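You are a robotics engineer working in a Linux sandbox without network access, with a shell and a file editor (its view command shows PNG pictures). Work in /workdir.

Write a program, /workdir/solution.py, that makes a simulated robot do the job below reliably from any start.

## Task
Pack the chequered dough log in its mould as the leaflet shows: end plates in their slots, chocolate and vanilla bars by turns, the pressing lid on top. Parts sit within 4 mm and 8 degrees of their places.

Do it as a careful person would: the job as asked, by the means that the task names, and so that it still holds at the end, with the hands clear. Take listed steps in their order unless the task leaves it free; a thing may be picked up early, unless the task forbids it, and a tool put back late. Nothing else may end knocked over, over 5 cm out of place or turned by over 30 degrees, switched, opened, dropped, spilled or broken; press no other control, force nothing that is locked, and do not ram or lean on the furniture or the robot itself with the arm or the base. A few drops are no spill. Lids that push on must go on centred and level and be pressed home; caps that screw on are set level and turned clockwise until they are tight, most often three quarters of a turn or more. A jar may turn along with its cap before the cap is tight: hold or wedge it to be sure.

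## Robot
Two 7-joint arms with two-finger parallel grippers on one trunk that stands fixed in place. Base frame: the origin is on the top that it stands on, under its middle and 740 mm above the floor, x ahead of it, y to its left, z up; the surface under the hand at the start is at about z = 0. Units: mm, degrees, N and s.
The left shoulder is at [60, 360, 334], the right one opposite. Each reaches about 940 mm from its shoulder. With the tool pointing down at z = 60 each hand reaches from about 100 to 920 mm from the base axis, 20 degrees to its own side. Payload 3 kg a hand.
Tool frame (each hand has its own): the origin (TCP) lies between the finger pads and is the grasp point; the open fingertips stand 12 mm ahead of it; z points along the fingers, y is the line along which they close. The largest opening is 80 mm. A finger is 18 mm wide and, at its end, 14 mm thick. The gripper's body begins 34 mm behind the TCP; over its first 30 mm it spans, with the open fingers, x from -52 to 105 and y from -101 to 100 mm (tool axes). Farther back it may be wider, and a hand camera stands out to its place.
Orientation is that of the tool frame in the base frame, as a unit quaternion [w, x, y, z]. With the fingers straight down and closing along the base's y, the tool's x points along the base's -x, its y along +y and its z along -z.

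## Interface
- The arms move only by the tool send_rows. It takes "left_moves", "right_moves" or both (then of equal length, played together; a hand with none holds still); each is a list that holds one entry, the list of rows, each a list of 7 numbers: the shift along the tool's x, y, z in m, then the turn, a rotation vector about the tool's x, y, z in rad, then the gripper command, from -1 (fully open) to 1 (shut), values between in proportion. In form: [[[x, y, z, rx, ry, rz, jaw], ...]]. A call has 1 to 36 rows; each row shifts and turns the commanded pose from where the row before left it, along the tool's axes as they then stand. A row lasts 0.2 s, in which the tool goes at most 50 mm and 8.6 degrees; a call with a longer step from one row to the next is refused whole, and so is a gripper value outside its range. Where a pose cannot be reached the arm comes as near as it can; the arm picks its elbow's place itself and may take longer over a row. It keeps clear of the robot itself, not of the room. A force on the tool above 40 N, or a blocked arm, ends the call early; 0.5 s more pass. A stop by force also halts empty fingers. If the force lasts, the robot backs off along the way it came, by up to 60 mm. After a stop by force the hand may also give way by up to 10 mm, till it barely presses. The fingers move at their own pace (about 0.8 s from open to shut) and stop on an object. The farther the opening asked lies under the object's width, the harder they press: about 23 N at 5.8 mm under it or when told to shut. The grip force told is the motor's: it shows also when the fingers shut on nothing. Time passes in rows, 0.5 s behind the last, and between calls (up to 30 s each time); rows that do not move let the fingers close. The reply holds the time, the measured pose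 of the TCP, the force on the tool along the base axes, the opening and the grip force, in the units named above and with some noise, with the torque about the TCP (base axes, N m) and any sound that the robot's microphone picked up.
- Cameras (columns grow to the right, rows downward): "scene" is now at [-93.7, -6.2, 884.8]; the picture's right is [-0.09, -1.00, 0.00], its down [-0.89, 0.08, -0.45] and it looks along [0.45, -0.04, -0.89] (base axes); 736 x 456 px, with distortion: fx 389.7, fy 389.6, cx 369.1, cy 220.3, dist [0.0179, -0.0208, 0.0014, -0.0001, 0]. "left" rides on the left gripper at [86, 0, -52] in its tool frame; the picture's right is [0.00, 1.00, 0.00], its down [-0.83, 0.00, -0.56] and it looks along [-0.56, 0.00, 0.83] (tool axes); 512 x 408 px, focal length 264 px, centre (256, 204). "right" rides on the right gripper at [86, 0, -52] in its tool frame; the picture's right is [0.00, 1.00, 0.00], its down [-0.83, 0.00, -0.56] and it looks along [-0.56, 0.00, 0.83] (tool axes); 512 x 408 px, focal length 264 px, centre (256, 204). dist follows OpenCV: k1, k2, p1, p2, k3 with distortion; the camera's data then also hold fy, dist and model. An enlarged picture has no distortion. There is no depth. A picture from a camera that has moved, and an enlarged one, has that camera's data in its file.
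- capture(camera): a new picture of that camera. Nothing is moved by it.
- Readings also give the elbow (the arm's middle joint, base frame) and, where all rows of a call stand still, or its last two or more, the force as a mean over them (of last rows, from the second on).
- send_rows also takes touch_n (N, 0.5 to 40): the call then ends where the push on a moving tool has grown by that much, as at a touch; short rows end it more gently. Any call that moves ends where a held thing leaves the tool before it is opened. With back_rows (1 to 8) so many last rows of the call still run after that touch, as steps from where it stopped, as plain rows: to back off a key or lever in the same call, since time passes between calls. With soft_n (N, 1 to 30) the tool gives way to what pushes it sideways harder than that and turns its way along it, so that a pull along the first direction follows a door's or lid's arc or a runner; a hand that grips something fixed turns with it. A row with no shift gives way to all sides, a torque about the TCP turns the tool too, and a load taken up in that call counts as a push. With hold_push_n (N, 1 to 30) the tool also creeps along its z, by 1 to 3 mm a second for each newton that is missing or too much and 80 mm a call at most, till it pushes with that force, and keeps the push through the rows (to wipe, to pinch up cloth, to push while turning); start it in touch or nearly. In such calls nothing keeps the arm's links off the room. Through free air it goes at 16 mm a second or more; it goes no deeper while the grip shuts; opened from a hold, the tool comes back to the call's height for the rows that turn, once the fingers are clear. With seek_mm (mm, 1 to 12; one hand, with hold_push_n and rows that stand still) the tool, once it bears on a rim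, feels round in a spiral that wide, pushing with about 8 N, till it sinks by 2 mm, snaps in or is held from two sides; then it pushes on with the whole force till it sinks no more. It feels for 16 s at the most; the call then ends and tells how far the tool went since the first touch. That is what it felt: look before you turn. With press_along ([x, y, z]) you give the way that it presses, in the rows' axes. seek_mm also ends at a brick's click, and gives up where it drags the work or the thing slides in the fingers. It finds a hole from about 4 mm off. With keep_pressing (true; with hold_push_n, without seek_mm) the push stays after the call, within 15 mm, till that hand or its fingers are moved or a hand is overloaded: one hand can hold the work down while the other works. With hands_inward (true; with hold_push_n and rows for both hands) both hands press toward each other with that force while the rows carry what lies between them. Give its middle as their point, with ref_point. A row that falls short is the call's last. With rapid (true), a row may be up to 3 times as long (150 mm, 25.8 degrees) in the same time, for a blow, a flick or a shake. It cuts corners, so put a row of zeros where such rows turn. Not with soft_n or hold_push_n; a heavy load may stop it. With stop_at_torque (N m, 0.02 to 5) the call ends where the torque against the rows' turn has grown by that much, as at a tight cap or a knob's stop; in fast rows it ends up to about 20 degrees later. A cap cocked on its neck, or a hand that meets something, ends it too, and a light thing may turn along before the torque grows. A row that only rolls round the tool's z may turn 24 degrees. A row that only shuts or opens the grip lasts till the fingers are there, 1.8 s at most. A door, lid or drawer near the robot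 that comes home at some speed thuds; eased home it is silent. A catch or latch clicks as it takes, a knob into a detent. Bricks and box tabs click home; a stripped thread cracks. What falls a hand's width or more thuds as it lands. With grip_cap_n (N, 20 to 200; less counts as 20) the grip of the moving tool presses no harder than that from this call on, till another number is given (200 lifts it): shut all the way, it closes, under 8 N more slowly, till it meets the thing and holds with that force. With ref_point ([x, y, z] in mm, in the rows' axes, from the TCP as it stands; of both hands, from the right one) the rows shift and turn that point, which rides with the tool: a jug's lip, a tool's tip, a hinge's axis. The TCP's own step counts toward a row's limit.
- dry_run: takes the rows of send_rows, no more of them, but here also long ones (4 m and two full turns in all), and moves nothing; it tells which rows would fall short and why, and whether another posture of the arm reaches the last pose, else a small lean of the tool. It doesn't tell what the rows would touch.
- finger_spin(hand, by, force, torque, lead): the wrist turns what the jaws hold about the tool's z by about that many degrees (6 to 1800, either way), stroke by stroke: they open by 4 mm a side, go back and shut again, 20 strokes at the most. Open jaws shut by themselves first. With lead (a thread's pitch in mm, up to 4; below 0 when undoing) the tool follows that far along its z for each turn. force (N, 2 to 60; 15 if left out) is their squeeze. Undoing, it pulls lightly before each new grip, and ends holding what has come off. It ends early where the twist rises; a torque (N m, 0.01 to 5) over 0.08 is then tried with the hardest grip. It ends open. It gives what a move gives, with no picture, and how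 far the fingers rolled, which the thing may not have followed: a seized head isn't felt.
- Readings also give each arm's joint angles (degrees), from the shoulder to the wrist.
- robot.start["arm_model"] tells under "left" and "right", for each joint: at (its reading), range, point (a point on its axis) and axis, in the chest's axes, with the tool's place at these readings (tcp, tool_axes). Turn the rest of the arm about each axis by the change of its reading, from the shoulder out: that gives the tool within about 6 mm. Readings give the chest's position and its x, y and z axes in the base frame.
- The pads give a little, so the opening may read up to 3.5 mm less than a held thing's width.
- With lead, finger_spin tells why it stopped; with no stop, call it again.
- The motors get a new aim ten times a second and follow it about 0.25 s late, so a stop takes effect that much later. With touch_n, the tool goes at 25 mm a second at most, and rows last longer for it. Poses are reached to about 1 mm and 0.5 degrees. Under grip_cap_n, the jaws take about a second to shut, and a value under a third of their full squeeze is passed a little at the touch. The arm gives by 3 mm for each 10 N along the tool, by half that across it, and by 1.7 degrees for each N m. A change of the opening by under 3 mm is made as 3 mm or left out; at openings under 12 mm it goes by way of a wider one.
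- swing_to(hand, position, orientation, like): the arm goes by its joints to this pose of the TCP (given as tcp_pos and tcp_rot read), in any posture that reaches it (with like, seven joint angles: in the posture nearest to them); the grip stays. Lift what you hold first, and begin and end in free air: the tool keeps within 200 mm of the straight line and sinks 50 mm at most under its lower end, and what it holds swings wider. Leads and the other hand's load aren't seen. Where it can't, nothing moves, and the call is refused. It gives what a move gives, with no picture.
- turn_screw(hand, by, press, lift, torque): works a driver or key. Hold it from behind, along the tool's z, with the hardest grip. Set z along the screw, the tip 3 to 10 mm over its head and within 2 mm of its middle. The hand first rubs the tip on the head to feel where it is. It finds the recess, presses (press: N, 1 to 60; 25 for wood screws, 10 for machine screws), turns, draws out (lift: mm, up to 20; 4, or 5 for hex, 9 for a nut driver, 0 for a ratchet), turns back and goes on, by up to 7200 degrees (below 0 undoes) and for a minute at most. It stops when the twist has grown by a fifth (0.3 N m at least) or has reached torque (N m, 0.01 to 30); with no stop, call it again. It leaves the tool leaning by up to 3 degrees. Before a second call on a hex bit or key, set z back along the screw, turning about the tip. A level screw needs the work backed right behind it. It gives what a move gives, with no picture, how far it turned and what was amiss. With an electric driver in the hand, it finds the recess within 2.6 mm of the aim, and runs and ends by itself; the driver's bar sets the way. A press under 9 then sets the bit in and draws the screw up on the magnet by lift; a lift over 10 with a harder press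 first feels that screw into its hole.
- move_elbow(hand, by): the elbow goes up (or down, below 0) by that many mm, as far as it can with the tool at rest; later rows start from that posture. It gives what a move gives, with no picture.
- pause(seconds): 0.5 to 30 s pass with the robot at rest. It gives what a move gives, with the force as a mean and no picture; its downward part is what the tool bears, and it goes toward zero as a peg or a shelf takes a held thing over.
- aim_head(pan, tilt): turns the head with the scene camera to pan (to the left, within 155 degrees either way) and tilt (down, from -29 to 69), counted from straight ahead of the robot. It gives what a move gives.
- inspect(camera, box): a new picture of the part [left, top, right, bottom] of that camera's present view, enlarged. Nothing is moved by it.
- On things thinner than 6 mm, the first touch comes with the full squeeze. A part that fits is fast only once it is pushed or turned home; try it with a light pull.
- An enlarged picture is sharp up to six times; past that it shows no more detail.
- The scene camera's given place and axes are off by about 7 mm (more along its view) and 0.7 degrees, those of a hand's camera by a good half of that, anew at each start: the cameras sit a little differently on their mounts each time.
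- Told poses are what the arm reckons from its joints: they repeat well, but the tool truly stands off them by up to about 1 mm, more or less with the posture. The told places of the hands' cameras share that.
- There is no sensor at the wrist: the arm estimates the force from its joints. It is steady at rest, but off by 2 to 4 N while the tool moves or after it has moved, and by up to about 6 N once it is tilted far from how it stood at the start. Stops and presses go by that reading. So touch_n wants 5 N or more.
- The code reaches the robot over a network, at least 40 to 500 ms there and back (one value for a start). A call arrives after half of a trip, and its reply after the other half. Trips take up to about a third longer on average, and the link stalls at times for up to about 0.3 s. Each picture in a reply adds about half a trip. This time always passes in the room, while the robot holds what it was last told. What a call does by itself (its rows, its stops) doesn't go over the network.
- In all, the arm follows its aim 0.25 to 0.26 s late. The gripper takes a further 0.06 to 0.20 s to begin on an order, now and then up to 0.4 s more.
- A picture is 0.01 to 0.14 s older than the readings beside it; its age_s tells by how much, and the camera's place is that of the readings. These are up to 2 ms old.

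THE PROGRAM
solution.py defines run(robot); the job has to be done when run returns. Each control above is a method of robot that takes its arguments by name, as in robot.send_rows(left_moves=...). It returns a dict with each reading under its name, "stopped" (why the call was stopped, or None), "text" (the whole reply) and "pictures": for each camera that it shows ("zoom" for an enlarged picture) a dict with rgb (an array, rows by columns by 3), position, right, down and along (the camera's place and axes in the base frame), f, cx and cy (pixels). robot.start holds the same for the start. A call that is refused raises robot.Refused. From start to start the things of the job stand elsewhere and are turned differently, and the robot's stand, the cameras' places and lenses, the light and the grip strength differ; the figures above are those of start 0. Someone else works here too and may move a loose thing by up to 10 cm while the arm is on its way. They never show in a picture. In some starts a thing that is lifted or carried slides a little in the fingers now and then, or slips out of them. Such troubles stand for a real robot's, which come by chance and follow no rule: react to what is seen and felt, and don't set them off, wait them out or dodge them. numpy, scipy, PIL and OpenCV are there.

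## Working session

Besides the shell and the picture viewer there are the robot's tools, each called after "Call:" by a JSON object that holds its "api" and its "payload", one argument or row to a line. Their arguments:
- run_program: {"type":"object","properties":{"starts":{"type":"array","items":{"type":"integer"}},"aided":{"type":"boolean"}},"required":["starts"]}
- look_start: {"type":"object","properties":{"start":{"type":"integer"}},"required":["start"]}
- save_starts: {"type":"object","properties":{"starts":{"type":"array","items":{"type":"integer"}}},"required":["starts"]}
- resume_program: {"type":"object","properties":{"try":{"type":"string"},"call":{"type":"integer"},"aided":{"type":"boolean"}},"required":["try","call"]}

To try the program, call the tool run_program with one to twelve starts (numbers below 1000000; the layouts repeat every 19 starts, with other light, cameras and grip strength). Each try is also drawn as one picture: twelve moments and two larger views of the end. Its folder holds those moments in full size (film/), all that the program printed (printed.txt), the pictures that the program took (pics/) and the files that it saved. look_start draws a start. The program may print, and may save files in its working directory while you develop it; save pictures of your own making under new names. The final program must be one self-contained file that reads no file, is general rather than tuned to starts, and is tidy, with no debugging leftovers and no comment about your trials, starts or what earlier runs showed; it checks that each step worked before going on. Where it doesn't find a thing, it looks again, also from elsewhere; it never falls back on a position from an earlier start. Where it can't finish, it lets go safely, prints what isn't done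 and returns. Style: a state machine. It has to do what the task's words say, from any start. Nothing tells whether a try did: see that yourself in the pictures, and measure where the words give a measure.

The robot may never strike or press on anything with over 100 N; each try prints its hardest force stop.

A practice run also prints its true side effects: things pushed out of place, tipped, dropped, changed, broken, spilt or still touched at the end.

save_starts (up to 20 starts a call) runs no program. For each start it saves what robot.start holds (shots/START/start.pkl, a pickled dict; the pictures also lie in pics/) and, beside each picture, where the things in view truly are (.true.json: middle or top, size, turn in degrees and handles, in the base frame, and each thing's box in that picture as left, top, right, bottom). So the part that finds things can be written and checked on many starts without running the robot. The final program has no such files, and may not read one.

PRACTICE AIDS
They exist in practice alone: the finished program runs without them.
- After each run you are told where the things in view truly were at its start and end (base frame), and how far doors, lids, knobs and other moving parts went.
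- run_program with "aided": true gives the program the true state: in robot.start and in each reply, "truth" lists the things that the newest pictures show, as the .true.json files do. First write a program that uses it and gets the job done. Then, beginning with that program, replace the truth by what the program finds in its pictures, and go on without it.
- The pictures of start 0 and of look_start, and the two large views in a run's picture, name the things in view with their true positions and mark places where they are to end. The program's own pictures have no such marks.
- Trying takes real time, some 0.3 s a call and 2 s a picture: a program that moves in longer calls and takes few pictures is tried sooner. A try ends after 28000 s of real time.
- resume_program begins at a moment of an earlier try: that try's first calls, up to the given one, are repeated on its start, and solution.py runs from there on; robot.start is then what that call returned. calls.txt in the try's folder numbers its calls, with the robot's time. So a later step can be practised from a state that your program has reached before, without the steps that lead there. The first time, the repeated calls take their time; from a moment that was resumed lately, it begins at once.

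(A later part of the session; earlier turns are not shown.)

```bash
cd /workdir && cat src/c_*.py
```

```text
# ---------------------------------------------------------------- seeing

class Camera:
    """One of the robot's cameras, with the correction that takes its told pose to its true one."""

    def __init__(self, robot, name):
        self.robot, self.name, self.fix, self.corrected = robot, name, np.eye(4), False
        picture = robot.start['pictures'][name]
        self.size = np.array(picture['rgb'].shape[1::-1])
        self.f, self.centre = picture['f'], np.array([picture['cx'], picture['cy']])

    @staticmethod
    def pose_in(picture):
        axes = np.stack([picture['right'], picture['down'], picture['along']], 1)
        return frame(picture['position'], Rotation.from_matrix(axes).as_matrix())

    def look(self, pose, points, tiles=1):
        """An enlarged view of the points from where the camera stands, pieced from tiles x tiles pictures."""
        local = carry(inverse(pose), points)
        pixels = self.centre + self.f * local[:, :2] / np.maximum(local[:, 2:], 1)
        low, high = np.clip([pixels.min(0), pixels.max(0)], 0, self.size)
        span = self.size * np.clip(((high - low) / self.size).max(), 0.2, 1)
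        low = np.clip((low + high - span) / 2, 0, self.size - span)
        tile = span / tiles * (1.04 if tiles > 1 else 1)
        corners = [low + (span - tile) * k / max(tiles - 1, 1) for k in np.ndindex(tiles, tiles)]
        return View(self, [self.robot.inspect(camera=self.name, box=[*map(float, c), *map(float, c + tile)])['pictures']['zoom']
                           for c in corners])


class View:
    """Enlarged pictures from one standpoint, joined into one."""

    def __init__(self, camera, pictures):
        self.camera, self.told, self.f = camera, Camera.pose_in(pictures[0]), pictures[0]['f']
        scales = [self.f / p['f'] for p in pictures]
        firsts = np.array([[-p['cx'] * s, -p['cy'] * s] for p, s in zip(pictures, scales)])
        lasts = firsts + [np.array(p['rgb'].shape[1::-1]) * s for p, s in zip(pictures, scales)]
        self.centre, self.size = -firsts.min(0), (lasts.max(0) - firsts.min(0)).round().astype(int)
        self.rgb = np.zeros((*self.size[::-1], 3), np.float32)
        for p, s, first in zip(pictures, scales, firsts):
            place = np.hstack([np.eye(2) * s, (first + self.centre + (s - 1) / 2)[:, None]])
            cv2.warpAffine(p['rgb'].astype(np.float32), place, tuple(self.size.tolist()), self.rgb, borderMode=cv2.BORDER_TRANSPARENT)
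        self.rgb = cv2.GaussianBlur(self.rgb, (0, 0), 0.7) + 8

    @property
    def pose(self):
        return self.told @ self.camera.fix

    def pixels(self, local):
        """Where points given in the camera's frame lie in the picture, and whether they are in it."""
        at = self.centre - 0.5 + self.f * local[..., :2] / np.maximum(local[..., 2:], 1)
        return at, ((at > 2) & (at < self.size - 3)).all(-1) & (local[..., 2] > 1)

    def shows(self, points):
        return self.pixels(carry(inverse(self.pose), points))[1]

    def likeness(self, shape, poses, margin):
        """For each pose, how well the picture stands out inside the shape's outline: 1 at best."""
        poses = (inverse(self.pose) @ poses).astype(np.float32)
        image = cv2.GaussianBlur(np.log(self.rgb), (0, 0), margin / 2.5 * self.f / np.median(poses[:, 2, 3].clip(100)))
        image = image if shape.tint is None else (image @ np.float32(shape.tint))[..., None]
        ground = np.percentile(image[::8, ::8][self.rgb[::8, ::8, 1] > 9], 35)
        e, scores = shape.outline, []
        for part in np.array_split(poses, len(poses) // 2000 + 1):
            R, t = part[:, :3, :3].swapaxes(1, 2), part[:, :3, 3]
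            a, b = e.facing(-apply(R, t))
            rim = a * b < 0
            out = unit(e.first * np.abs(b)[..., None] + e.second * np.abs(a)[..., None])
            at, seen = self.pixels(np.stack([e.point - margin * out, e.point + margin * out]) @ R + t[:, None])
            at, seen = np.rint(at * seen[..., None]).astype(int), seen.all(0) & rim
            inner, outer = image[at[..., 1], at[..., 0]]
            step = np.linalg.norm(inner - outer, axis=-1) / 2 if shape.tint is None else (inner - np.maximum(outer, ground))[..., 0]
            scores.append(np.sum(np.tanh(step / 0.25) * seen, 1) / np.maximum(seen.sum(1), 0.8 * rim.sum(1) + 1e-6))
        return np.concatenate(scores)

    def match(self, thing, others, reach):
        """Seeks the thing's visible edges within reach of where its pose puts them.

        Gives the edge points, the direction across each, how far off the edge shows, its contrast and a pixel's size there.
        """
        e, T, eye = thing.shape.edges, thing.pose, self.pose[:3, 3]
        a, b = e.facing(carry(inverse(T), eye))
        rim = a * b < 0
        use = rim | ((a > 0) & (b > 0) & (dot(e.first, e.second) < 0.85) & thing.shape.creases)
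        points, along, outward = carry(T, e.point[use]), e.along[use] @ T[:3, :3].T, (e.first + e.second)[use] @ T[:3, :3].T
        across = np.cross(along, unit(points - eye))
        ok = self.shows(points) & (np.linalg.norm(across, axis=1) > 0.25)
        across = unit(across * np.sign(dot(across, outward) + 1e-9)[:, None])
        ok[ok] = ~thing.hides(points[ok] + 0.1 * unit(outward[ok]), eye, 0.0)
        ok[ok] = ~self.inside(thing, points[ok])
        for other in others:
            ok[ok] = ~other.hides(points[ok], eye, -0.3)
        points, along, across = points[ok], along[ok], across[ok]
        grain = carry(inverse(self.pose), points)[:, 2] / self.f
        if not len(points):
            return points, across, grain, grain, grain
        reach = reach + 1.5 * grain[:, None]
        offsets = reach * np.linspace(-1, 1, 25)
        width = np.maximum(reach / 12, 0.8 * grain[:, None])
        spots = (points[:, None, None, None] + across[:, None, None, None] * (offsets[..., None] + width[..., None] * SIGNS)[..., None, None]
                 + along[:, None, None, None] * np.linspace(-1.2, 1.2, 4)[:, None])
        at = self.pixels(carry(inverse(self.pose), spots))[0].astype(np.float32)
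        colour = cv2.remap(self.rgb, at.reshape(len(points), -1, 2), None, cv2.INTER_LINEAR, borderMode=cv2.BORDER_REPLICATE)
        colour = colour.reshape(*at.shape[:-1], 3).mean(3)
        step = (colour[:, :, 0] - colour[:, :, 1]) / colour.mean((1, 2))[:, None]
        strength = np.linalg.norm(step, axis=2)
        if not thing.shape.creases:
            strength = np.maximum(0.25 * strength + step @ thing.shape.tint, 0)
        peak = (strength[:, 1:-1] >= strength[:, :-2]) & (strength[:, 1:-1] > strength[:, 2:])
        k = np.argmax(peak * strength[:, 1:-1] * np.exp(-1.5 * np.linspace(-1, 1, 25)[1:-1] ** 2), 1) + 1
        i = np.arange(len(points))
        before, best, after = strength[i, k - 1], strength[i, k], strength[i, k + 1]
        found = offsets[i, k] + reach[:, 0] / 24 * np.clip((before - after) / np.minimum(before - 2 * best + after, -1e-9), -1, 1)
        return points, across, found, best * peak.any(1), grain

    @staticmethod
    def inside(thing, points):
        """Which points lie where two of the thing's own solids join."""
        local = carry(inverse(thing.pose), points)
        return sum(((local @ f[:, :3].T + f[:, 3]).max(1) < 0.05).astype(int) for f in thing.shape.faces) > 1


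FAINT = 0.03     # the least contrast that counts as an edge


def fit(thing, views, others, spread, reaches=(6, 4, 2.5, 1.5, 1, 0.7), camera_spread=None):
    """Moves a thing till its edges lie on those in the views; gives the share of its visible edges that then do.

    spread tells how far it may be from its first pose, along and about its own axes;
    with camera_spread the camera's correction is found as well.
    """
    first, camera = thing.pose, views[0].camera
    stiffness = np.concatenate([spread, np.full(6, 1e-4) if camera_spread is None else camera_spread]) ** -2.0
    for reach in reaches:
        rows, found, grain = [], [], []
        for view in views:
            points, across, offset, contrast, size = view.match(thing, others, reach)
            keep = contrast > FAINT
            terms = []
            for T, sign in ((thing.pose, 1), (view.pose, -1)):
                n = across[keep] @ T[:3, :3]
                terms += [sign * n, sign * np.radians(np.cross(carry(inverse(T), points[keep]), n))]
            rows.append(np.hstack(terms))
            found.append(offset[keep])
            grain.append(size[keep])
        J, found, grain = np.vstack(rows), np.concatenate(found), np.concatenate(grain)
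        moved = inverse(first) @ thing.pose, np.eye(4) if camera_spread is None else camera.fix
        so_far = np.concatenate([(*T[:3, 3], *turn_vector(T[:3, :3])) for T in moved])
        change = np.zeros(12)
        for round_ in range(8):
            tolerance = np.maximum(0.12 + 0.4 * grain, reach / (2 + round_))
            weight = 1 / (1 + ((found - J @ change) / tolerance) ** 2) / (2 * tolerance) ** 2
            change = np.linalg.solve(J.T @ (J * weight[:, None]) + np.diag(stiffness), J.T @ (weight * found) - stiffness * so_far)
        thing.pose = thing.pose @ frame(change[:3], turn_by(change[3:6]))
        if camera_spread is not None:
            camera.fix = camera.fix @ frame(change[6:9], turn_by(change[9:]))
    return support(thing, views, others)


def support(thing, views, others):
    """The share of the thing's visible edges that the views bear out."""
    good = count = 0
    for view in views:
        _, _, offset, contrast, grain = view.match(thing, others, 1.0)
        good += np.sum((contrast > FAINT) & (np.abs(offset) < 0.3 + 0.6 * grain))
        count += len(offset)
    return good / max(count, 25)


SURE = 0.6     # the support from which a thing counts as seen


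def settle(thing, views, others):
    """Fits a thing that is known to a centimetre or so; gives its support."""
    first, view = thing.pose, views[0]
    if thing.shape in (MOULD, LEAFLET):
        thing.pose = flat(*first[:2, 3], 0, yaw_of(first))
        spread = (10, 10, 0.7 if view.camera.corrected else 15, 0.01, 0.01, 4)
        return fit(thing, views, others, spread, reaches=(14, 10, 7, 5, 3, 2, 1.2, 0.8))
    ray = first[:3, 3] - view.pose[:3, 3]
    depth = 5 if np.linalg.norm(ray) < 500 else 0.3
    spread, reaches = (5, 5, depth, 2, depth, 4), (3.5, 2.5, 1.5, 1, 0.7)
    share, best = fit(thing, views, others, spread, reaches), thing.pose
    if share < 0.9:
        nearby = np.array([flat(x, y, 0, yaw) for x in range(-8, 9, 4) for y in np.arange(-9, 10, 1.5) for yaw in range(-8, 9, 2)])
        for rise, pitch in ((0, 0), (-BOARD, 0), (0, 10), (0, -10)):
            poses = frame(ray * rise / ray[2]) @ first @ frame(R=turn(Y, pitch)) @ nearby
            thing.pose = poses[view.likeness(thing.shape, poses, 3).argmax()]
            again = fit(thing, views, others, spread, reaches)
            if again > share + 0.04:
                share, best = again, thing.pose
    thing.pose = best
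    return share


def settle_held(part, view, hand):
    """Fits a part that is held, and may have slid or swung between the fingers; gives its support."""
    first, spread, reaches = part.pose, (3, 0.5, 2, 0.7, 3, 0.7), (3, 2, 1.2, 0.8, 0.6)
    share, best = fit(part, [view], [hand], spread, reaches), part.pose
    if share < 0.85:
        pivot = frame(carry(inverse(first), hand.pose[:3, 3]))
        poses = first @ pivot @ np.array([frame(R=turn(Y, pitch)) @ frame((x, 0, z)) for pitch in range(-60, 61, 3)
                                          for x in range(-30, 31, 2) for z in range(-8, 3, 2)]) @ inverse(pivot)
        part.pose = poses[view.likeness(part.shape, poses, 2).argmax()]
        again = fit(part, [view], [hand], spread, reaches)
        share, part.pose = (again, part.pose) if again > share + 0.08 else (share, best)
    return share


def correct_camera(mould, views, spread):
    """Finds the correction of the views' camera on the mould; gives the mould's support."""
    share = fit(mould, views, [], spread, (14, 10, 7, 5, 3.5, 2.5, 1.5, 1, 0.7, 0.7), camera_spread=(5, 5, 5, 0.5, 0.5, 0.5))
    views[0].camera.corrected = share > SURE
    return share


def seek(shape, view, area, others, most=1):
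    """Up to so many things of a shape that the view shows in an area (low and high x and y), beside the others."""
    step, yaws = {MOULD: (10, range(0, 180, 10)), LEAFLET: (14, range(-120, -59, 4)),
                  PLATE: (10, range(0, 180, 12)), LID: (9, range(0, 180, 10))}.get(shape, (7, range(0, 180, 8)))
    spots = np.array([(x, y, 0) for x in np.arange(*area[:, 0], step) for y in np.arange(*area[:, 1], step)], float)
    spots = spots[view.shows(spots + shape.rests[0][:3, 3])]
    if most < 1 or not len(spots):
        return []
    poses = np.tile([flat(0, 0, 0, yaw) @ rest for yaw in yaws for rest in shape.rests], (len(spots), 1, 1, 1))
    poses[..., :3, 3] += spots[:, None]
    poses = poses.reshape(-1, 4, 4)
    scores, found = view.likeness(shape, poses, 0.7 * step), []
    poses, scores = poses[scores > 0.45], scores[scores > 0.45]
    for _ in range(most + 14):
        if len(found) == most or not len(poses):
            break
        thing = Thing(shape, poses[scores.argmax()])
        far = thing.bulk.distance(poses[:, :3, 3]) > step
        poses, scores = poses[far], scores[far]
        if stands_free(thing, view, others + found, 12) and is_seen(thing, view, others + found):
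            found.append(thing)
    return found


def stands_free(thing, view, others, play):
    """Whether a thing would be in plain view, and not inside another."""
    shown, whole = (len(view.match(thing, cover, 1.0)[0]) for cover in (others, []))
    return shown > 0.65 * whole and thing.bulk.gap(bulk_of(others)) > -play


def is_seen(thing, view, others):
    """Fits a thing to a view, and tells whether both its edges and its colour show there."""
    share = settle(thing, [view], others)
    colour = view.likeness(thing.shape, thing.pose[None], 4)[0]
    return min(share, colour) > 0.45 and share + colour > 1.25 and stands_free(thing, view, others, 4)
```

```bash
cd /workdir && cat src/d_*.py src/e_*.py src/f_*.py
```

```text
# ---------------------------------------------------------------- the bench

class Setback(Exception):
    """A step didn't work out."""


class Place:
    """Where a part belongs and, once it is packed, where it was seen to sit; both in the mould's frame."""

    def __init__(self, name, shape, pose):
        self.name, self.shape, self.pose, self.sits = name, shape, pose, None


def leaflet_order():
    """The places in the leaflet's order: end plates, three layers of three bars by turns, the lid."""
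    plates = [Place(f'end plate {k + 1}', PLATE, flat(side * SLOT, 0, FLOOR + PLATE_HEIGHT / 2, 90)) for k, side in enumerate(SIGNS)]
    bars = [Place(f'bar {k % 3 + 1} of layer {k // 3 + 1}', (CHOCOLATE, VANILLA)[k % 2],
                  flat(0, (k % 3 - 1) * LANE, FLOOR + (k // 3 + 0.5) * BAR_SIDE)) for k in range(9)]
    return plates + bars + [Place('pressing lid', LID, flat(0, 0, FLOOR + 3 * BAR_SIDE + LID_HEIGHT / 2))]


def around(point, reach):
    """The area within reach of a point, as low and high x and y."""
    return np.asarray(point)[:2] + np.outer(SIGNS, np.broadcast_to(reach, 2))


class Bench:
    """What is known to stand on the table."""

    AREA = np.array([[120, -680], [650, 680]])
    TABLE = Boxes.spanning(((-2000, 2000), (-2000, 2000), (-100, 0)))

    def __init__(self):
        self.mould, self.leaflets, self.loose, self.stands = None, [], [], Boxes()
        self.places = leaflet_order()

    def open_places(self):
        return [place for place in self.places if place.sits is None]

    def things(self, but=None):
        packed = [Thing(place.shape, self.mould.pose @ place.sits) for place in self.places if place.sits is not None]
        return [thing for thing in [self.mould, *self.leaflets, *self.loose, *packed] if thing not in (but, None)]

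    def bulk(self, but=None):
        return bulk_of(self.things(but)) + self.stands + self.TABLE

    def tall(self):
        """What the arms' links could meet."""
        return bulk_of(self.leaflets) + self.TABLE

    def lacks(self):
        return len(self.loose) < len(self.open_places())

    def in_mould(self, part):
        return part.bulk.gap(Boxes.spanning(((-SLOT, SLOT), (-WALL, WALL), (FLOOR, 200))).at(self.mould.pose)) < 0

    def take(self, part):
        """Notes that a part is picked up; an end plate leaves its stand behind."""
        self.loose.remove(part)
        if part.shape is PLATE and tilt_of(part.pose) < 10 and not self.in_mould(part):
            self.stands += Boxes.spanning(((-40, 40), (-10, 10), (-PLATE_HEIGHT / 2, 14 - PLATE_HEIGHT / 2))).at(part.pose)

    def parts(self, shape):
        return [part for part in self.loose if part.shape is shape]

    def missing(self, shape):
        return sum(place.shape is shape for place in self.open_places()) - len(self.parts(shape))

    def take_stock(self, view, cover=(), area=AREA):
        """Brings the loose parts that a view shows up to date, and seeks the missing ones in it."""
        for part in list(self.loose):
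            others = self.things(part) + list(cover)
            if view.shows(part.bulk.corners).all() and stands_free(part, view, others, 100):
                if support(part, [view], others) < SURE and not is_seen(part, view, others):
                    self.loose.remove(part)
        for shape in (LID, PLATE, VANILLA, CHOCOLATE):
            self.loose += seek(shape, view, area, self.things() + list(cover), self.missing(shape))

    def aim(self, place):
        """The pose to give a part at its place: a bar shares what its neighbour has left of the layer's width."""
        pose, k = place.pose.copy(), self.places.index(place)
        if place.shape in (CHOCOLATE, VANILLA) and pose[1, 3] > -1:
            edge = Thing(place.shape, self.places[k - 1].sits).bulk.corners[:, 1].max()
            pose[1, 3] = edge + BAR_SIDE / 2 + 0.3 if pose[1, 3] < 1 else min((edge + WALL) / 2, WALL - BAR_SIDE / 2)
        return self.mould.pose @ pose

    def misfit(self, place, part):
        """The distance and angle by which a part is off a place."""
        return apart(nearest_twin(self.mould.pose @ place.pose, part.pose), part.pose)


# ---------------------------------------------------------------- the arms

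class Arm:
    """One arm with its gripper and camera."""

    PARK = np.array([0.0, -45, 0, 115, 0, 110, 0])
    HAND_ENDS = np.array([[0, 104, -40], [0, -104, -40], [0, 104, -95], [0, -104, -95], [105, 0, -60], [0, 0, 0]], float)
    RADII = np.array([60.0] * 4 + [10.0] * 6)     # of the two wrist joints, the forearm, the elbow and the hand's ends

    def __init__(self, robot, name):
        self.robot, self.name, self.opening = robot, name, 80.0
        self.joints = Kinematics(robot.start['arm_model'][name], np.array(robot.start['chest position']))
        self.shoulder = self.joints.point[1]
        parked = Boxes.spanning(((-65, 65), (-130, 130), (-65, 65)), ((-250, 300), (-110, 110), (230, 700)))
        self.other_arm = parked.at(frame(self.shoulder * (1, -1, 1)))
        self.camera = Camera(robot, name)
        self.read(robot.start)
        self.mount = inverse(self.pose) @ Camera.pose_in(robot.start['pictures'][name])

    def read(self, reply):
        w, x, y, z = reply[f'{self.name}_tcp_rot']
        self.pose = frame(reply[f'{self.name}_tcp_pos'], Rotation.from_quat([x, y, z, w]).as_matrix())
        self.q, self.width = np.array(reply[f'{self.name}_joint angles']), reply[f'{self.name}_grip_width']
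        return reply['stopped']

    @property
    def hand(self):
        return Thing(hand_shape(round(self.width)), self.pose)

    def look(self, points, tiles=1):
        return self.camera.look(self.pose @ self.mount, points, tiles)

    def rows(self, poses):
        steps = [inverse(A) @ B for A, B in zip([self.pose] + poses, poses)]
        return [[*(S[:3, 3] / 1000).tolist(), *np.radians(turn_vector(S[:3, :3])).tolist(), 1 - self.opening / 40] for S in steps]

    def try_move(self, *way, step=25.0, **options):
        """Moves the tool straight from pose to pose; gives why it was stopped, if it was."""
        rows = self.rows(glide([self.pose, *way], step))
        for first in range(0, len(rows), 36):
            stopped = self.read(self.robot.send_rows(**{f'{self.name}_moves': [rows[first:first + 36]]}, **options))
            if stopped:
                return stopped
        return None

    def move(self, *way, within=None, **options):
        """Moves the tool, and corrects it till it is within so many mm of the last pose."""
        for _ in range(3):
            stopped = self.try_move(*way, **options)
            distance, angle = apart(self.pose, way[-1])
            if stopped or distance > 25:
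                raise Setback(stopped or f'the {self.name} arm fell short')
            if within is None or (distance < within and angle < 0.6 * within):
                return
            way = way[-1:]

    def can_follow(self, way):
        """Whether the robot finds that the tool can go along a way from where it is."""
        rows = self.rows(glide([self.pose, *way], 150, 45))
        verdict = self.robot.dry_run(**{f'{self.name}_moves': [rows[:36]]})
        return not verdict.get(f'{self.name} hand would fall short')

    def set_jaws(self, opening):
        self.opening = opening
        return self.try_move(self.pose)

    def ready_jaws(self, opening):
        """Opens the empty jaws from fully shut: they move in whole mm from there, so that a soft grip comes out exact."""
        self.set_jaws(0.0)
        self.set_jaws(opening)

    def room(self, chain, tall):
        """For each chain, how many mm the arm keeps from the robot's own body and from tall things."""
        points, _, tcp, tool = chain
        limbs = np.stack([points[:, 6], points[:, 5], (points[:, 5] + points[:, 3]) / 2, points[:, 3]], 1)
        balls = np.concatenate([limbs, tcp[:, None] + apply(tool[:, None], self.HAND_ENDS)], 1)
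        room = self.other_arm.distance(balls)
        room[:, :4] = np.minimum(room[:, :4], tall.distance(limbs))
        for top, radius in ((self.shoulder, 85), (self.shoulder * (1, -1, 1), 80), ((0, 0, 900), 35)):
            room = np.minimum(room, np.linalg.norm(np.maximum(balls - top, (-1e4, -1e4, 0)), axis=-1) - radius)
        return (room - self.RADII).min(1)

    def follow(self, q, way, tall):
        """Takes postures along a way of the tool; gives the margin that each keeps, in degrees, and its last posture."""
        q, margin = q.copy(), np.full(len(q), 30.0)
        for pose in glide(way + way[-1:], 35, 11):
            live = margin > 0
            if not live.any():
                break
            chain = self.joints.forward(q[live])
            step = self.joints.step(chain, pose)
            q[live] += step
            margin[live] = np.min([margin[live], self.joints.slack(q[live]), self.room(chain, tall) / 2, 35 - np.abs(step).max(1)], 0)
        return margin, q

    def swing(self, goal, obstacles):
        """Takes the empty hand to a posture through free air, if need be by way of folded postures."""
        def path(route, step):
            legs = zip([self.q] + route, route)
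            return [q for a, b in legs for q in np.linspace(a, b, int(np.ceil(np.abs(b - a).max() / step)) + 1)[1:]]

        def toll(route):
            q = np.array(path(route, 4))
            gap = min(hand_shape(80).bulk.at(*self.joints.poses(q)).gap(obstacles), self.room(self.joints.forward(q), obstacles).min() + 30)
            return len(q) + 20 * max(0, 50 - gap)

        if np.abs(goal - self.q).max() < 3:
            return
        here, there = (np.array([q[0], *self.PARK[1:6], q[6]]) for q in (self.q, goal))
        for q in path(min([goal], [here, goal], [there, goal], [here, there, goal], key=toll), 50):
            pose = self.joints.poses(q)[0]
            x, y, z, w = Rotation.from_matrix(pose[:3, :3]).as_quat().tolist()
            stopped = self.read(self.robot.swing_to(hand=self.name, position=pose[:3, 3].tolist(), orientation=[w, x, y, z], like=q.tolist()))
            if stopped:
                raise Setback(stopped)


# ---------------------------------------------------------------- planning

class Hold:
    """How a kind of part is held.

    height: of the TCP over its middle; thickness: between the fingers; shut: the opening that holds it;
    pitches: by which the tool may lean along it.
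    """

    def __init__(self, height, thickness, shut, pitches):
        self.height, self.thickness, self.shut, self.pitches = height, thickness, shut, pitches
        self.loose = thickness + 10

    def grip(self, yaw, pitch, shift):
        """The tool's pose in the part's frame."""
        return flat(shift, 0, self.height + abs(pitch) / 20, yaw) @ DOWNWARD @ frame(R=turn(Y, pitch))


BAR_HOLD = Hold(13.5, 18, 17.45, (0, -10, 10, -20, 20, -30, 30))     # any tighter would dent the dough
HOLDS = {CHOCOLATE: BAR_HOLD, VANILLA: BAR_HOLD, PLATE: Hold(33.0, 5, 0.0, (0, -10, 10)), LID: Hold(9.0, 16, 0.0, (0, -15, 15))}
PLATE_TOP = FLOOR + PLATE_HEIGHT
CARRY, CHECK = PLATE_TOP + 20, 200.0     # how high a carried part's underside goes, and the TCP for a look into the mould
NEAR, FAR = 45.0, 190.0                  # how far behind its grasp the hand looks at a part
LONGEST_DROP = 14.0


def backed(tool, by, aside=0.0):
    return tool @ frame((0, aside, -by))


def overlook(spot, tool):
    """The upright pose with the tool's yaw from which its camera looks down on a spot."""
    return flat(*spot[:2, 3], CHECK, angle_about(Z, Y, tool[:3, 1])) @ DOWNWARD @ frame((-30, 0, 0))


def posture_costs(q, margin):
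    """What postures cost for being twisted and for the small margin that they keep on a way."""
    return np.where(margin > 3, 2 * np.maximum(15 - margin, 0) + np.abs(q[:, [0, 2, 4]]).sum(1) / 40, np.inf)


class Plan:
    """How an arm takes a part to a seat.

    grip: the tool's pose in the part's frame; play: how much wider than the part the jaws come, and aside: how far off centre;
    sense: which way round the tool turns on the way; posture: the arm's at the first pose.
    """

    def __init__(self, arm, part, grip, play, aside):
        self.arm, self.part, self.grip, self.aside, self.hold = arm, part, grip, aside, HOLDS[part.shape]
        self.opening = self.hold.thickness + play
        self.seat = self.sense = self.posture = None

    @property
    def grasp(self):
        return backed(self.part.pose @ self.grip, 0, self.aside)

    @property
    def load(self):
        """The bulk of the hand with the part in it."""
        return hand_shape(self.hold.thickness).bulk + self.part.shape.bulk.at(inverse(self.grip))

    def level(self, tool, height):
        """The tool's pose at the level where its load's underside is at a height."""
        return raised(tool, height - self.load.at(tool).corners[:, 2].min())

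    def way_in(self):
        return [backed(self.grasp, FAR, 40), backed(self.grasp, NEAR), self.grasp]

    def way_up(self):
        free = frame(20 * self.part.pose[:3, 2]) @ self.grasp
        return [free, self.level(free, max(CARRY, self.part.bulk.corners[:, 2].min() + 30))]

    def way_over(self, start):
        """From a pose at carrying height to the same height over the seat."""
        end, middle = self.level(self.seat @ self.grip, CARRY), 150 * self.sense
        yaw = (angle_about(Z, start[:3, 1], end[:3, 1]) - middle + 180) % 360 - 180 + middle
        rest = turn_vector(start[:3, :3].T @ turn(Z, -yaw) @ end[:3, :3])
        way = [frame(start[:3, 3] + s * (end - start)[:3, 3], turn(Z, s * yaw) @ start[:3, :3] @ turn_by(s * rest))
               for s in (0.25, 0.5, 0.75)]
        return [max(pose, self.level(pose, CARRY), key=lambda T: T[2, 3]) for pose in way] + [end]

    def pick_gap(self, obstacles):
        """How clear the open hand stays of other things on its way in and up."""
        return hand_shape(self.opening).bulk.at(*glide(self.way_in() + self.way_up(), 25)).gap(obstacles, 8)

    def drop(self, obstacles):
        """How far over the seat the part has to be let go for the hand to be clear."""
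        hand = (hand_shape(self.hold.thickness).bulk + hand_shape(self.hold.loose).bulk).at(self.seat @ self.grip)
        drop = 1.0
        while drop <= LONGEST_DROP and (lack := 1.4 - hand.at(frame((0, 0, drop))).gap(obstacles, 5)) > 0.05:
            drop += max(lack, 0.5)
        return drop

    def way_on(self, start, drop):
        """From carrying height to the seat and up again."""
        way, release = self.way_over(start), raised(self.seat @ self.grip, drop)
        return way + [release, way[-1], overlook(self.seat, release)]

    def way_ahead(self, obstacles):
        """All that follows the first look at the part."""
        way_up = self.way_up()
        return self.way_in()[1:] + way_up + self.way_on(way_up[-1], self.drop(obstacles))

    def route(self, seats, obstacles, tall):
        """Chooses seat, sense and posture; gives what they cost in drop and joint margins, infinite if none will do."""
        way_up, best = self.way_up(), (np.inf, None, None, None)
        q = self.arm.joints.postures(self.grasp, 7)
        margin, first = self.arm.follow(q, self.way_in()[::-1], tall)
        lifting, q = self.arm.follow(q[margin > 3], [self.grasp, *way_up], tall)
        first, margin = first[margin > 3], np.minimum(margin[margin > 3], lifting)
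        for self.seat, self.sense in itertools.product(seats, SIGNS) if (margin > 3).any() else ():
            drop = self.drop(obstacles)
            way = way_up[-1:] + self.way_on(way_up[-1], drop)
            if drop > LONGEST_DROP or self.load.at(*glide(way[:5], 40, 15)).gap(obstacles, 8) < 8:
                continue
            least = np.minimum(margin, self.arm.follow(q, way, tall)[0])
            costs = posture_costs(first, least) + drop / 2 + apart(way[0], way[1])[1] / 15
            best = min(best, (costs.min(), self.seat, self.sense, first[costs.argmin()]), key=lambda option: option[0])
        cost, self.seat, self.sense, self.posture = best
        return cost


def clearest_pick(arm, part, yaw, pitch, obstacles):
    """Of the ways to come at a part with this yaw and pitch, the plainest that keeps the hand clear; and its cost."""
    best = np.inf, None
    for shift, (play, aside, toll) in itertools.product((0, -8, 8, -16, 16), ((10, 0, 0), (5, 0, 6), (14, -4, 8), (14, 4, 8))):
        if abs(shift) + toll < best[0]:
            plan = Plan(arm, part, HOLDS[part.shape].grip(yaw, pitch, shift), play, aside)
            gap = plan.pick_gap(obstacles)
            if gap > 1.5:
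                best = min(best, (abs(shift) + toll + 3 * (8 - gap), plan), key=lambda option: option[0])
    return best


def best_plan(bench, arms, parts, seats, tried):
    """The cheapest plan that takes one of the parts to one of the seats, or None; what was tried before costs more."""
    options = [(arm, part, yaw, pitch) for arm in arms for part in parts for yaw in (0, 180) for pitch in HOLDS[part.shape].pitches]

    def toll(option):
        arm, part, _, pitch = option
        return abs(pitch) / 2 + abs(np.linalg.norm((part.pose[:3, 3] - arm.shoulder)[:2]) - 430) / 40 + 15 * tried[option]

    best, least, choice = None, np.inf, None
    for option in sorted(options, key=toll):
        if toll(option) + 12 > least:
            break
        obstacles = bench.bulk(option[1])
        cost, plan = clearest_pick(*option, obstacles)
        if toll(option) + cost + 12 < least:
            cost += toll(option) + plan.route(seats, obstacles, bench.tall())
            if cost < least:
                best, least, choice = plan, cost, option
    tried[choice] += 1
    return best
```

```bash
cd /workdir && cat src/g_*.py dev/debug.py dev/common.py dev/p2.py dev/top.py dev/s2.py
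```

```text
# ---------------------------------------------------------------- the job

class Job:
    """The state machine: each state is a method that does one step, checks it and gives the next state."""

    MOST_SETBACKS, MOST_ATTEMPTS = 20, 10     # in all, and for one place

    def __init__(self, robot):
        self.robot, self.bench = robot, Bench()
        self.arms, self.scene = [Arm(robot, 'right'), Arm(robot, 'left')], Camera(robot, 'scene')
        self.place = self.plan = self.holding = None
        self.tried = collections.Counter()

    def run(self):
        state, setbacks = self.get_bearings, 0
        while state:
            try:
                state = state()
            except (Setback, self.robot.Refused) as trouble:
                print(f'setback in {state.__name__}: {trouble}')
                setbacks += 1
                state = None if state == self.finish else self.recover if setbacks < self.MOST_SETBACKS else self.finish
        left = [place.name for place in self.bench.open_places()]
        print('not done: ' + ', '.join(left) if left else 'the log is packed')

    # ---- getting about and looking

    def park(self, but=None):
        for arm in self.arms:
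            if arm is not but:
                arm.swing(Arm.PARK, self.bench.bulk())

    def stand(self, arm, *way):
        """Swings an arm to the first pose of a way, in a posture from which it can follow the rest."""
        q = arm.joints.postures(way[0])
        margin = arm.follow(q, list(way), self.bench.tall())[0]
        if not (margin > 3).any():
            raise Setback(f'the {arm.name} arm cannot get there')
        self.park(but=arm)
        arm.swing(q[np.argmin(posture_costs(q, margin))], self.bench.bulk())

    def scene_view(self, pan=0.0):
        self.park()
        self.robot.aim_head(pan=pan, tilt=62.0)
        pose = Camera.pose_in(self.robot.capture(camera='scene')['pictures']['scene'])
        return self.scene.look(pose, block(*Bench.AREA.T, (0, 100)), tiles=2)

    def lookouts(self):
        """Views of the bench from one standpoint after another, each with what is known to be in its way."""
        yield self.scene_view(), []
        for x, y, yaw in ((360, 200, 90), (330, 330, 0), (400, 200, -90)):
            for arm in self.arms:
                side = np.sign(arm.shoulder[1])
                self.stand(arm, flat(x, side * y, 330, side * yaw) @ DOWNWARD)
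                yield arm.look(carry(arm.pose, block((-500, 100), (-400, 400), (330, 331))), tiles=2), [arm.hand]

    def calibrate(self, arm):
        """Finds the mould and the correction of an arm's camera from three sides of the mould."""
        mould, views = self.bench.mould, []
        way = [flat(*mould.pose[:2, 3], height, yaw) @ DOWNWARD for height, yaw in ((220, -80), (160, 0), (170, 80))]
        self.stand(arm, *way)
        for pose in way:
            arm.move(pose, step=35)
            views.append(arm.look(mould.bulk.corners))
        settle(mould, views, [])
        mould.pose = at_height(mould.pose, 0)
        if correct_camera(mould, views, (10, 10, 0.001, 0.001, 0.001, 3)) < 0.7:
            raise Setback(f'the {arm.name} camera does not show the mould where it was')

    def see_part(self, part, views, cover):
        """Fits a loose part anew; tells whether it is still where the plan took it to be."""
        expected = part.pose
        if settle(part, views, self.bench.things(part) + cover) < SURE:
            self.bench.loose.remove(part)
            return False
        distance, angle = apart(expected, part.pose)
        return distance < 15 and angle < 15

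    def see_held(self, view):
        """Finds how the part sits in the fingers."""
        plan = self.plan
        plan.part.pose = plan.arm.pose @ inverse(plan.grip)
        if settle_held(plan.part, view, plan.arm.hand) < SURE:
            self.holding = None
            raise Setback(f'the {plan.part.shape.name} is not in the fingers')
        plan.grip = inverse(plan.part.pose) @ plan.arm.pose

    def see_mould(self, view, cover):
        """Fits the mould anew, and with it the seat that the plan aims for."""
        mould = self.bench.mould
        known, others = mould.pose, self.bench.things(mould) + cover
        mould.pose = flat(*known[:2, 3], 0, yaw_of(known))
        if fit(mould, [view], others, (3, 3, 0.7, 0.01, 0.01, 1), (3, 2, 1.2, 0.8)) < SURE:
            found = seek(MOULD, view, around(known[:3, 3], 120), cover)
            if not found:
                mould.pose = known
                raise Setback('the mould is not where it was')
            mould.pose = nearest_twin(found[0].pose, known)
        self.plan.seat = nearest_twin(self.bench.aim(self.place), self.plan.seat)

    # ---- the states

    def get_bearings(self):
        """Finds the mould and the leaflets, and corrects the cameras on the mould."""
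        bench = self.bench
        for view, cover in self.lookouts():
            found = seek(MOULD, view, np.array([[200, -400], [560, 400]]), cover)
            bench.leaflets += seek(LEAFLET, view, np.array([[380, -500], [720, 500]]), found + bench.leaflets + cover, 1 - len(bench.leaflets))
            if found:
                break
        else:
            return self.finish
        bench.mould = found[0] if bench.mould is None else Thing(MOULD, nearest_twin(found[0].pose, bench.mould.pose))
        for arm in self.arms:
            self.calibrate(arm)
        correct_camera(bench.mould, [view], np.full(6, 0.001)) if view.camera is self.scene else None
        for leaflet in bench.leaflets:
            settle(leaflet, [view], [bench.mould])
        bench.take_stock(view, cover)
        return self.search if bench.lacks() else self.choose

    def search(self):
        """Looks from one place after another till all parts that are still to be packed are known."""
        for view, cover in self.lookouts():
            self.bench.take_stock(view, cover)
            if not self.bench.lacks():
                break
        return self.choose

    def choose(self):
        """Plans the next step of the leaflet."""
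        bench = self.bench
        if not bench.open_places():
            return self.finish
        self.place = place = bench.open_places()[0]
        self.tried[place] += 1
        if self.tried[place] > self.MOST_ATTEMPTS:
            return self.finish
        if not bench.parts(place.shape):
            return self.search
        parts = [part for part in bench.parts(place.shape) if bench.in_mould(part)] or bench.parts(place.shape)
        seat = bench.aim(place)
        self.plan = best_plan(bench, self.arms, parts, [seat, seat @ HALF_TURN], self.tried)
        return self.approach if self.plan else self.search

    def approach(self):
        """Brings the open hand near the part, and looks at it from afar and from near."""
        bench, plan = self.bench, self.plan
        arm, part = plan.arm, plan.part
        self.park(but=arm)
        arm.swing(plan.posture, bench.bulk())
        arm.ready_jaws(plan.opening)
        area = around(part.pose[:3, 3], 130)
        far = arm.look(block(*area.T, (0, 60)))
        in_place = self.see_part(part, [far], [arm.hand])
        bench.take_stock(far, [arm.hand], area)
        if not in_place or part not in bench.loose or plan.pick_gap(bench.bulk(part)) < 0:
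            return self.choose if bench.parts(part.shape) else self.search
        if not arm.can_follow(plan.way_ahead(bench.bulk(part))):
            raise Setback(f'the {arm.name} arm could not follow the way planned')
        arm.move(plan.way_in()[1], step=30)
        near = arm.look(part.bulk.grown(15).corners)
        if not self.see_part(part, [near, far], [arm.hand]) or support(part, [near], bench.things(part) + [arm.hand]) < SURE:
            raise Setback(f'the {part.shape.name} is no longer where it was')
        return self.grasp

    def grasp(self):
        """Takes the part and lifts it."""
        bench, plan = self.bench, self.plan
        arm, part = plan.arm, plan.part
        arm.move(backed(plan.grasp, 25), within=1.0)
        arm.move(plan.grasp, within=0.9, touch_n=12)
        way_up, self.holding = plan.way_up(), part.pose
        bench.take(part)
        arm.set_jaws(plan.hold.shut)
        arm.move(way_up[0], step=8)
        arm.move(way_up[1], step=20)
        self.see_held(arm.look(part.shape.bulk.grown(15).at(arm.pose @ inverse(plan.grip)).corners))
        return self.bring

    def bring(self):
        """Carries the part to just over the mould, and lines it up there by sight."""
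        plan = self.plan
        arm, part = plan.arm, plan.part
        arm.move(*plan.way_over(arm.pose), step=22)
        height = 6 + (RIM if part.shape is PLATE else PLATE_TOP)
        for _ in range(3):
            arm.move(plan.level(plan.seat @ plan.grip, height), within=0.8, step=12)
            part.pose = arm.pose @ inverse(plan.grip)
            view = arm.look(bulk_of([part, self.bench.mould]).corners)
            self.see_held(view)
            self.see_mould(view, [part, arm.hand])
            if max(apart(arm.pose, at_height(plan.seat @ plan.grip, arm.pose[2, 3]))) < 2.5:
                return self.lower
        raise Setback(f'the {part.shape.name} does not keep still in the fingers')

    def lower(self):
        """Lowers the part to its seat and lets go."""
        bench, plan = self.bench, self.plan
        arm, drop = plan.arm, plan.drop(bench.bulk())
        if drop > LONGEST_DROP:
            raise Setback(f'the {plan.part.shape.name} has slid too far in the fingers')
        release = raised(plan.seat @ plan.grip, drop)
        off_wall = frame(-0.06 * self.place.pose[1, 3] * bench.mould.pose[:3, 1])
        arm.move(at_height(off_wall @ release, arm.pose[2, 3]), within=0.4)
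        arm.move(raised(off_wall @ release, 13), touch_n=8)
        arm.move(raised(release, 13), within=0.4)
        arm.move(release, touch_n=8)
        self.let_go(arm)
        return self.check

    def let_go(self, arm):
        arm.set_jaws(self.plan.hold.loose)
        self.holding = None
        arm.move(raised(arm.pose, 25), step=10)
        arm.move(at_height(arm.pose, max(arm.pose[2, 3], PLATE_TOP + 50)))

    def check(self):
        """Looks whether the part sits in its place."""
        bench, place, plan = self.bench, self.place, self.plan
        arm, part = plan.arm, plan.part
        arm.move(overlook(bench.mould.pose, arm.pose))
        view = arm.look(bench.mould.bulk.corners)
        part.pose = plan.seat
        self.see_mould(view, [part, arm.hand])
        part.pose = plan.seat
        share = fit(part, [view], bench.things() + [arm.hand], (2, 2, 2, 2, 2, 2), (2.5, 1.5, 1, 0.7))
        distance, angle = bench.misfit(place, part)
        if share < 0.5 or distance > 3.2 or angle > 5:
            raise Setback(f'{place.name} does not sit right')
        place.sits = inverse(bench.mould.pose) @ part.pose
        return self.choose

    def recover(self):
        """Puts back what is still held, and gets the hand clear for a new look."""
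        if self.plan:
            arm = self.plan.arm
            arm.move(at_height(arm.pose, max(arm.pose[2, 3], CHECK)), step=12)
        return self.search if all(arm.camera.corrected for arm in self.arms) else self.get_bearings

    def finish(self):
        self.park()


def run(robot):
    Job(robot).run()


# ======== development only
import time, pickle, traceback
np.set_printoptions(precision=1, suppress=True, linewidth=200)
LOG = open('log.txt', 'w'); DBG = {'truth': None, 'n': 0, 'clock': 0, 'fits': []}
def log(*a): print(*a, file=LOG, flush=True)
def six(T): return np.array([*T[:3, 3], *turn_vector(T[:3, :3])])
KIND = {'chocolate dough bar': CHOCOLATE, 'vanilla dough bar': VANILLA, 'end plate': PLATE, 'pressing lid': LID, 'log mould': MOULD}
def err(t):
    c = [q for q in DBG['truth'] or [] if KIND.get(q['name']) is t.shape]
    if not c: return ''
    q = min(c, key=lambda q: np.linalg.norm(np.array(q['centre']) - t.pose[:3, 3]))
    return f"err {t.pose[:3,3] - q['centre'] + (0, 0, 43 * (t.shape is MOULD))} {(yaw_of(t.pose) - q['yaw'] + 90) % 180 - 90:.1f} tilt {tilt_of(t.pose):.1f}/{q['tilt']}"
class Spy:
    def __init__(s, r): s.r = r; s.start = r.start; s.Refused = r.Refused
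    def __getattr__(s, name):
        def call(**kw):
            r = getattr(s.r, name)(**kw); DBG['n'] += 1
            DBG['clock'] = r.get('clock', DBG['clock'])
            if 'truth' in r and r.get('pictures'): DBG['truth'] = r['truth']
            DBG['last'] = r if 'clock' in r else DBG.get('last')
            if r.get('stopped'): log('   STOPPED', name, r['stopped'])
            if name == 'dry_run': log('   dry', r['text'][:200])
            return r
        return call
def wrap(owner, name, after):
    f = getattr(owner, name) if owner else globals()[name]
    def g(*a, **k):
        r = f(*a, **k); after(r, *a, **k); return r
    g.__name__ = name
    setattr(owner, name, g) if owner else globals().__setitem__(name, g)
def after_move(r, arm, *way, **k):
    L = DBG['last']; e = arm.pose @ inverse(way[-1])
    log(f"   #{DBG['n']} {arm.name[0]} to {way[-1][:3,3]} off {arm.pose[:3,3] - way[-1][:3,3]} {turn_vector(e[:3,:3])} F {L[arm.name + '_wrist_force']} w {arm.width} {L[arm.name + '_grasp_force']}")
wrap(Arm, 'try_move', after_move)
wrap(Arm, 'swing', lambda r, arm, goal, o: np.abs(goal - Arm.PARK).max() > 1 and log(f"   #{DBG['n']} swing {arm.name} {goal.round()} off {np.abs(arm.q - goal).max():.1f}"))
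def drawn(view, t, others):
    im = view.__dict__.setdefault('im', np.clip(view.rgb - 8, 0, 255).astype('u1')[:, :, ::-1].copy())
    P, N, off, c, g = view.match(t, others, 1.0)
    for q, k in zip(view.pixels(carry(inverse(view.pose), P))[0], (c > FAINT) & (np.abs(off) < .3 + .6 * g)):
        cv2.circle(im, (int(q[0] * 16), int(q[1] * 16)), 14, (0, 255, 0) if k else (0, 0, 255), -1, cv2.LINE_AA, shift=4)
    cv2.imwrite(f'v{view.n:03d}.jpg', im)
wrap(View, '__init__', lambda r, v, *a: setattr(v, 'n', DBG['n']))
DEPTH = [0]
def traced(name, views_of, others_of):
    f = globals()[name]
    def g(t, *a, **k):
        DEPTH[0] += 1; first = t.pose
        try: r = f(t, *a, **k)
        finally: DEPTH[0] -= 1
        if not DEPTH[0]:
            v = views_of(a)[0]; drawn(v, t, others_of(a))
            log(f"   v{v.n} {name} {t.shape.name} {r:.2f} at {t.pose[:3,3]} moved {six(inverse(first) @ t.pose)} {err(t)}", six(v.camera.fix).round(2) if name == 'correct_camera' else '')
            DBG['fits'].append((v.n, name, t.shape.name, first, t.pose, v.camera.fix, [(o.shape.name, o.pose) for o in others_of(a)]))
        return r
    globals()[name] = g
traced('fit', lambda a: a[0], lambda a: a[1]); traced('settle', lambda a: a[0], lambda a: a[1])
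traced('settle_held', lambda a: [a[0]], lambda a: [a[1]]); traced('correct_camera', lambda a: a[0], lambda a: [])
wrap(None, 'best_plan', lambda p, *a: log('   plan', p and (p.arm.name, p.part.pose[:3, 3], six(p.grip @ DOWNWARD), p.opening, p.aside)))
def state(name):
    f = getattr(Job, name)
    def g(self):
        log(f"{name} #{DBG['n']} t={DBG['clock']:.0f} cpu={time.process_time():.0f}", self.place and self.place.name)
        try: return f(self)
        except Exception as e: log('  !!', repr(e)); raise
    g.__name__ = name; setattr(Job, name, g)
for n in ('get_bearings', 'search', 'choose', 'approach', 'grasp', 'bring', 'lower', 'check', 'recover', 'finish', 'nudge', 'put_back'):
    if hasattr(Job, n): state(n)
def run(robot):
    job = Job(Spy(robot))
    try: job.run()
    except Exception: log(traceback.format_exc()); print(traceback.format_exc()[-600:])
    pickle.dump(DBG['fits'], open('fits.pkl', 'wb'))
import pickle,json,time,sys,glob,os
for f in sorted(glob.glob('/workdir/src/[a-f]_*.py')): exec(compile(open(f).read(),f,'exec'))
np.set_printoptions(precision=2,suppress=True,linewidth=200)
class Cam:
    def __init__(s): s.fix=np.eye(4); s.corrected=False
KIND={'chocolate dough bar':CHOCOLATE,'vanilla dough bar':VANILLA,'end plate':PLATE,'pressing lid':LID,'log mould':MOULD,'leaflet':LEAFLET}
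def true_things(T):
    out=[]
    for t in T:
        if t['name'] not in KIND: continue
        s=KIND[t['name']]; P=flat(*t['centre'],t['yaw'])
        if s is MOULD: P[2,3]=0
        if s is LEAFLET: P=at_height(P,0)@flat(0,-93.5,0)
        th=Thing(s,P); th.tilt=t.get('tilt',0); out.append(th)
    return out
def draw(view,things,others=(),scale=1,colour=(0,255,0)):
    im=np.clip(view.rgb-8,0,255).astype('u1')[:,:,::-1].copy()
    if scale!=1: im=cv2.resize(im,None,fx=scale,fy=scale,interpolation=cv2.INTER_CUBIC)
    for t in things:
        P,N,off,c,g=view.match(t,[o for o in list(things)+list(others) if o is not t],1.0)
        at=view.pixels(carry(inverse(view.pose),P))[0]
        good=(c>FAINT)&(np.abs(off)<.3+.6*g)
        for q,k in zip((at+.5)*scale-.5,good): cv2.circle(im,(int(q[0]*16),int(q[1]*16)),16,colour if k else (0,0,255),-1,cv2.LINE_AA,shift=4)
    return im
def six(T): return np.array([*T[:3,3],*turn_vector(T[:3,:3])])
def sheet(ims,n,name='/workdir/dev/a.png'):
    H=max(i.shape[0] for i in ims); W=max(i.shape[1] for i in ims)
    out=np.zeros((H*((len(ims)+n-1)//n),W*n,3),np.uint8)
    for k,i in enumerate(ims): out[k//n*H:k//n*H+i.shape[0],k%n*W:k%n*W+i.shape[1]]=i
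    cv2.imwrite(name,out)
exec(open('/workdir/dev/common.py').read())
np.set_printoptions(precision=0)
class Rb: start=pickle.load(open('shots/0/start.pkl','rb'))
arms=[Arm(Rb,h) for h in('left','right')]
print(arms[1].joints.forward(Arm.PARK)[0][0,[3,5,6]].ravel(),arms[1].joints.poses(Arm.PARK)[0][:3].ravel())
for i in map(int,sys.argv[1:]):
    TT=true_things(json.load(open(f'shots/{i}/pics/000_scene.true.json'))['things'])
    b=Bench(); b.mould=[t for t in TT if t.shape is MOULD][0]; b.leaflets=[t for t in TT if t.shape is LEAFLET]; b.loose=[t for t in TT if t.shape in HOLDS]
    out=[]; t0=time.time()
    for pl in b.places:
        A=b.aim(pl)
        p=best_plan(b,arms,b.parts(pl.shape),[A,A@HALF_TURN],collections.Counter())
        if p is None:
            out.append('NONE'+str([t.pose[:2,3] for t in b.parts(pl.shape)])); b.loose.remove(b.parts(pl.shape)[0])
        else:
            ob=b.bulk(p.part); c=p.route([A,A@HALF_TURN],ob,bulk_of(b.leaflets)+b.TABLE); d=p.drop(ob); g=p.pick_gap(ob)
            out.append(f'{p.arm.name[0]}{c:.0f}'+(f'p{tilt_of(p.grip):.0f}' if tilt_of(p.grip)>1 else '')+(f's{p.grip[0,3]:.0f}' if p.grip[0,3] else '')+(f'd{d:.1f}' if i==0 or d>9.5 else '')+(f'g{g:.0f}' if g<5 else '')+(f'o{p.opening}' if p.opening!=p.hold.loose else '')); b.loose.remove(p.part)
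        pl.sits=pl.pose
    print(i,round(time.time()-t0),*out,flush=True)
exec(open('/workdir/dev/common.py').read())
ims=[]
for i in map(int,sys.argv[1:]):
    T=json.load(open(f'shots/{i}/pics/000_scene.true.json'))['things']
    im=np.full((560,1000,3),255,np.uint8); px=lambda P:np.stack([500-P[...,1]*.95,(640-P[...,0])*.95],-1)
    for t in sorted(T,key=lambda t:t['centre'][2]):
        c=np.array([[a*t['size'][0]/2,b*t['size'][1]/2,0] for a,b in((1,1),(1,-1),(-1,-1),(-1,1))])
        P=carry(flat(*t['centre'],t['yaw']),c)
        cv2.polylines(im,[px(P).astype(np.int32)],True,(0,0,0) if 'board' not in t['name'] else (180,180,180),1,cv2.LINE_AA)
        if t['tilt']%90: cv2.putText(im,f"t{t['tilt']} z{t['centre'][2]:.0f}",tuple(px(np.array(t['centre'])).astype(int)),0,.5,(0,0,255),1)
    for th in true_things(T):
        if th.shape is MOULD:
            for c in th.bulk.corners.reshape(-1,8,3)[1:]: cv2.polylines(im,[cv2.convexHull(px(c).astype(np.int32))],True,(0,120,200),1)
    for y in(360,-360): cv2.circle(im,tuple(px(np.array([60,y])).astype(int)),80,(0,0,0),1); cv2.circle(im,tuple(px(np.array([60,y])).astype(int)),300,(200,200,255),1)
    cv2.putText(im,str(i),(10,30),0,1,(255,0,0),2); ims.append(im)
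sheet(ims,2)
exec(open('/workdir/dev/common.py').read())
_settle=settle; ims=[]
def crop(v,t,o,txt):
    im=draw(v,[t],o,scale=2); a=v.pixels(carry(inverse(v.pose),t.pose[:3,3]))[0]*2
    im=cv2.getRectSubPix(im,(380,380),(float(a[0]),float(a[1])))
    return cv2.putText(im,txt,(5,20),0,.6,(0,255,255),2)
def settle(t,v,o):
    s=_settle(t,v,o); d=min(apart(t.pose,q.pose)[0] for q in TT if q.shape is t.shape); c=v[0].likeness(t.shape,t.pose[None],4)[0]; out.append(f'{s:.2f}/{c:.2f}/{d:.0f}')
    if (d<20)!=(s>SURE) or (d<20 and s<.88 and t.shape in(CHOCOLATE,VANILLA)): ims.append(crop(v[0],t,o,f'{n} {t.shape.name[:4]} {s:.2f} z{t.pose[2,3]:.0f} t{tilt_of(t.pose):.0f}'))
    return s
for n in(38,39,41):
    L=pickle.load(open(f'runs/016_start{n}/log.pkl','rb'))
    v=View(Cam(),L['tiles'])
    T=json.load(open(f'shots/{n%19}/pics/000_scene.true.json'))['things']
    TT=true_things(T); known=[]
    for sh,area,cnt in((MOULD,[[220,-350],[560,350]],1),(LEAFLET,[[400,-450],[700,450]],1),(LID,[[120,-650],[650,650]],1),(PLATE,[[120,-650],[650,650]],2),(CHOCOLATE,[[120,-650],[650,650]],5),(VANILLA,[[120,-650],[650,650]],4)):
        t0=time.time(); out=[]; f=seek(sh,v,np.array(area),known,cnt)
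        print(n,sh.name,round(time.time()-t0,1),len(f),*out)
        if sh is MOULD:
            f=[t for t in TT if t.shape is MOULD]; fit(f[0],[v],[],[.001]*6,reaches=(14,10,6,4,2.5,1.5,1,.7),camera_spread=[5,5,7,.6,.6,.6]); v.camera.corrected=True
        known+=f
sheet(ims[:15],5)
```

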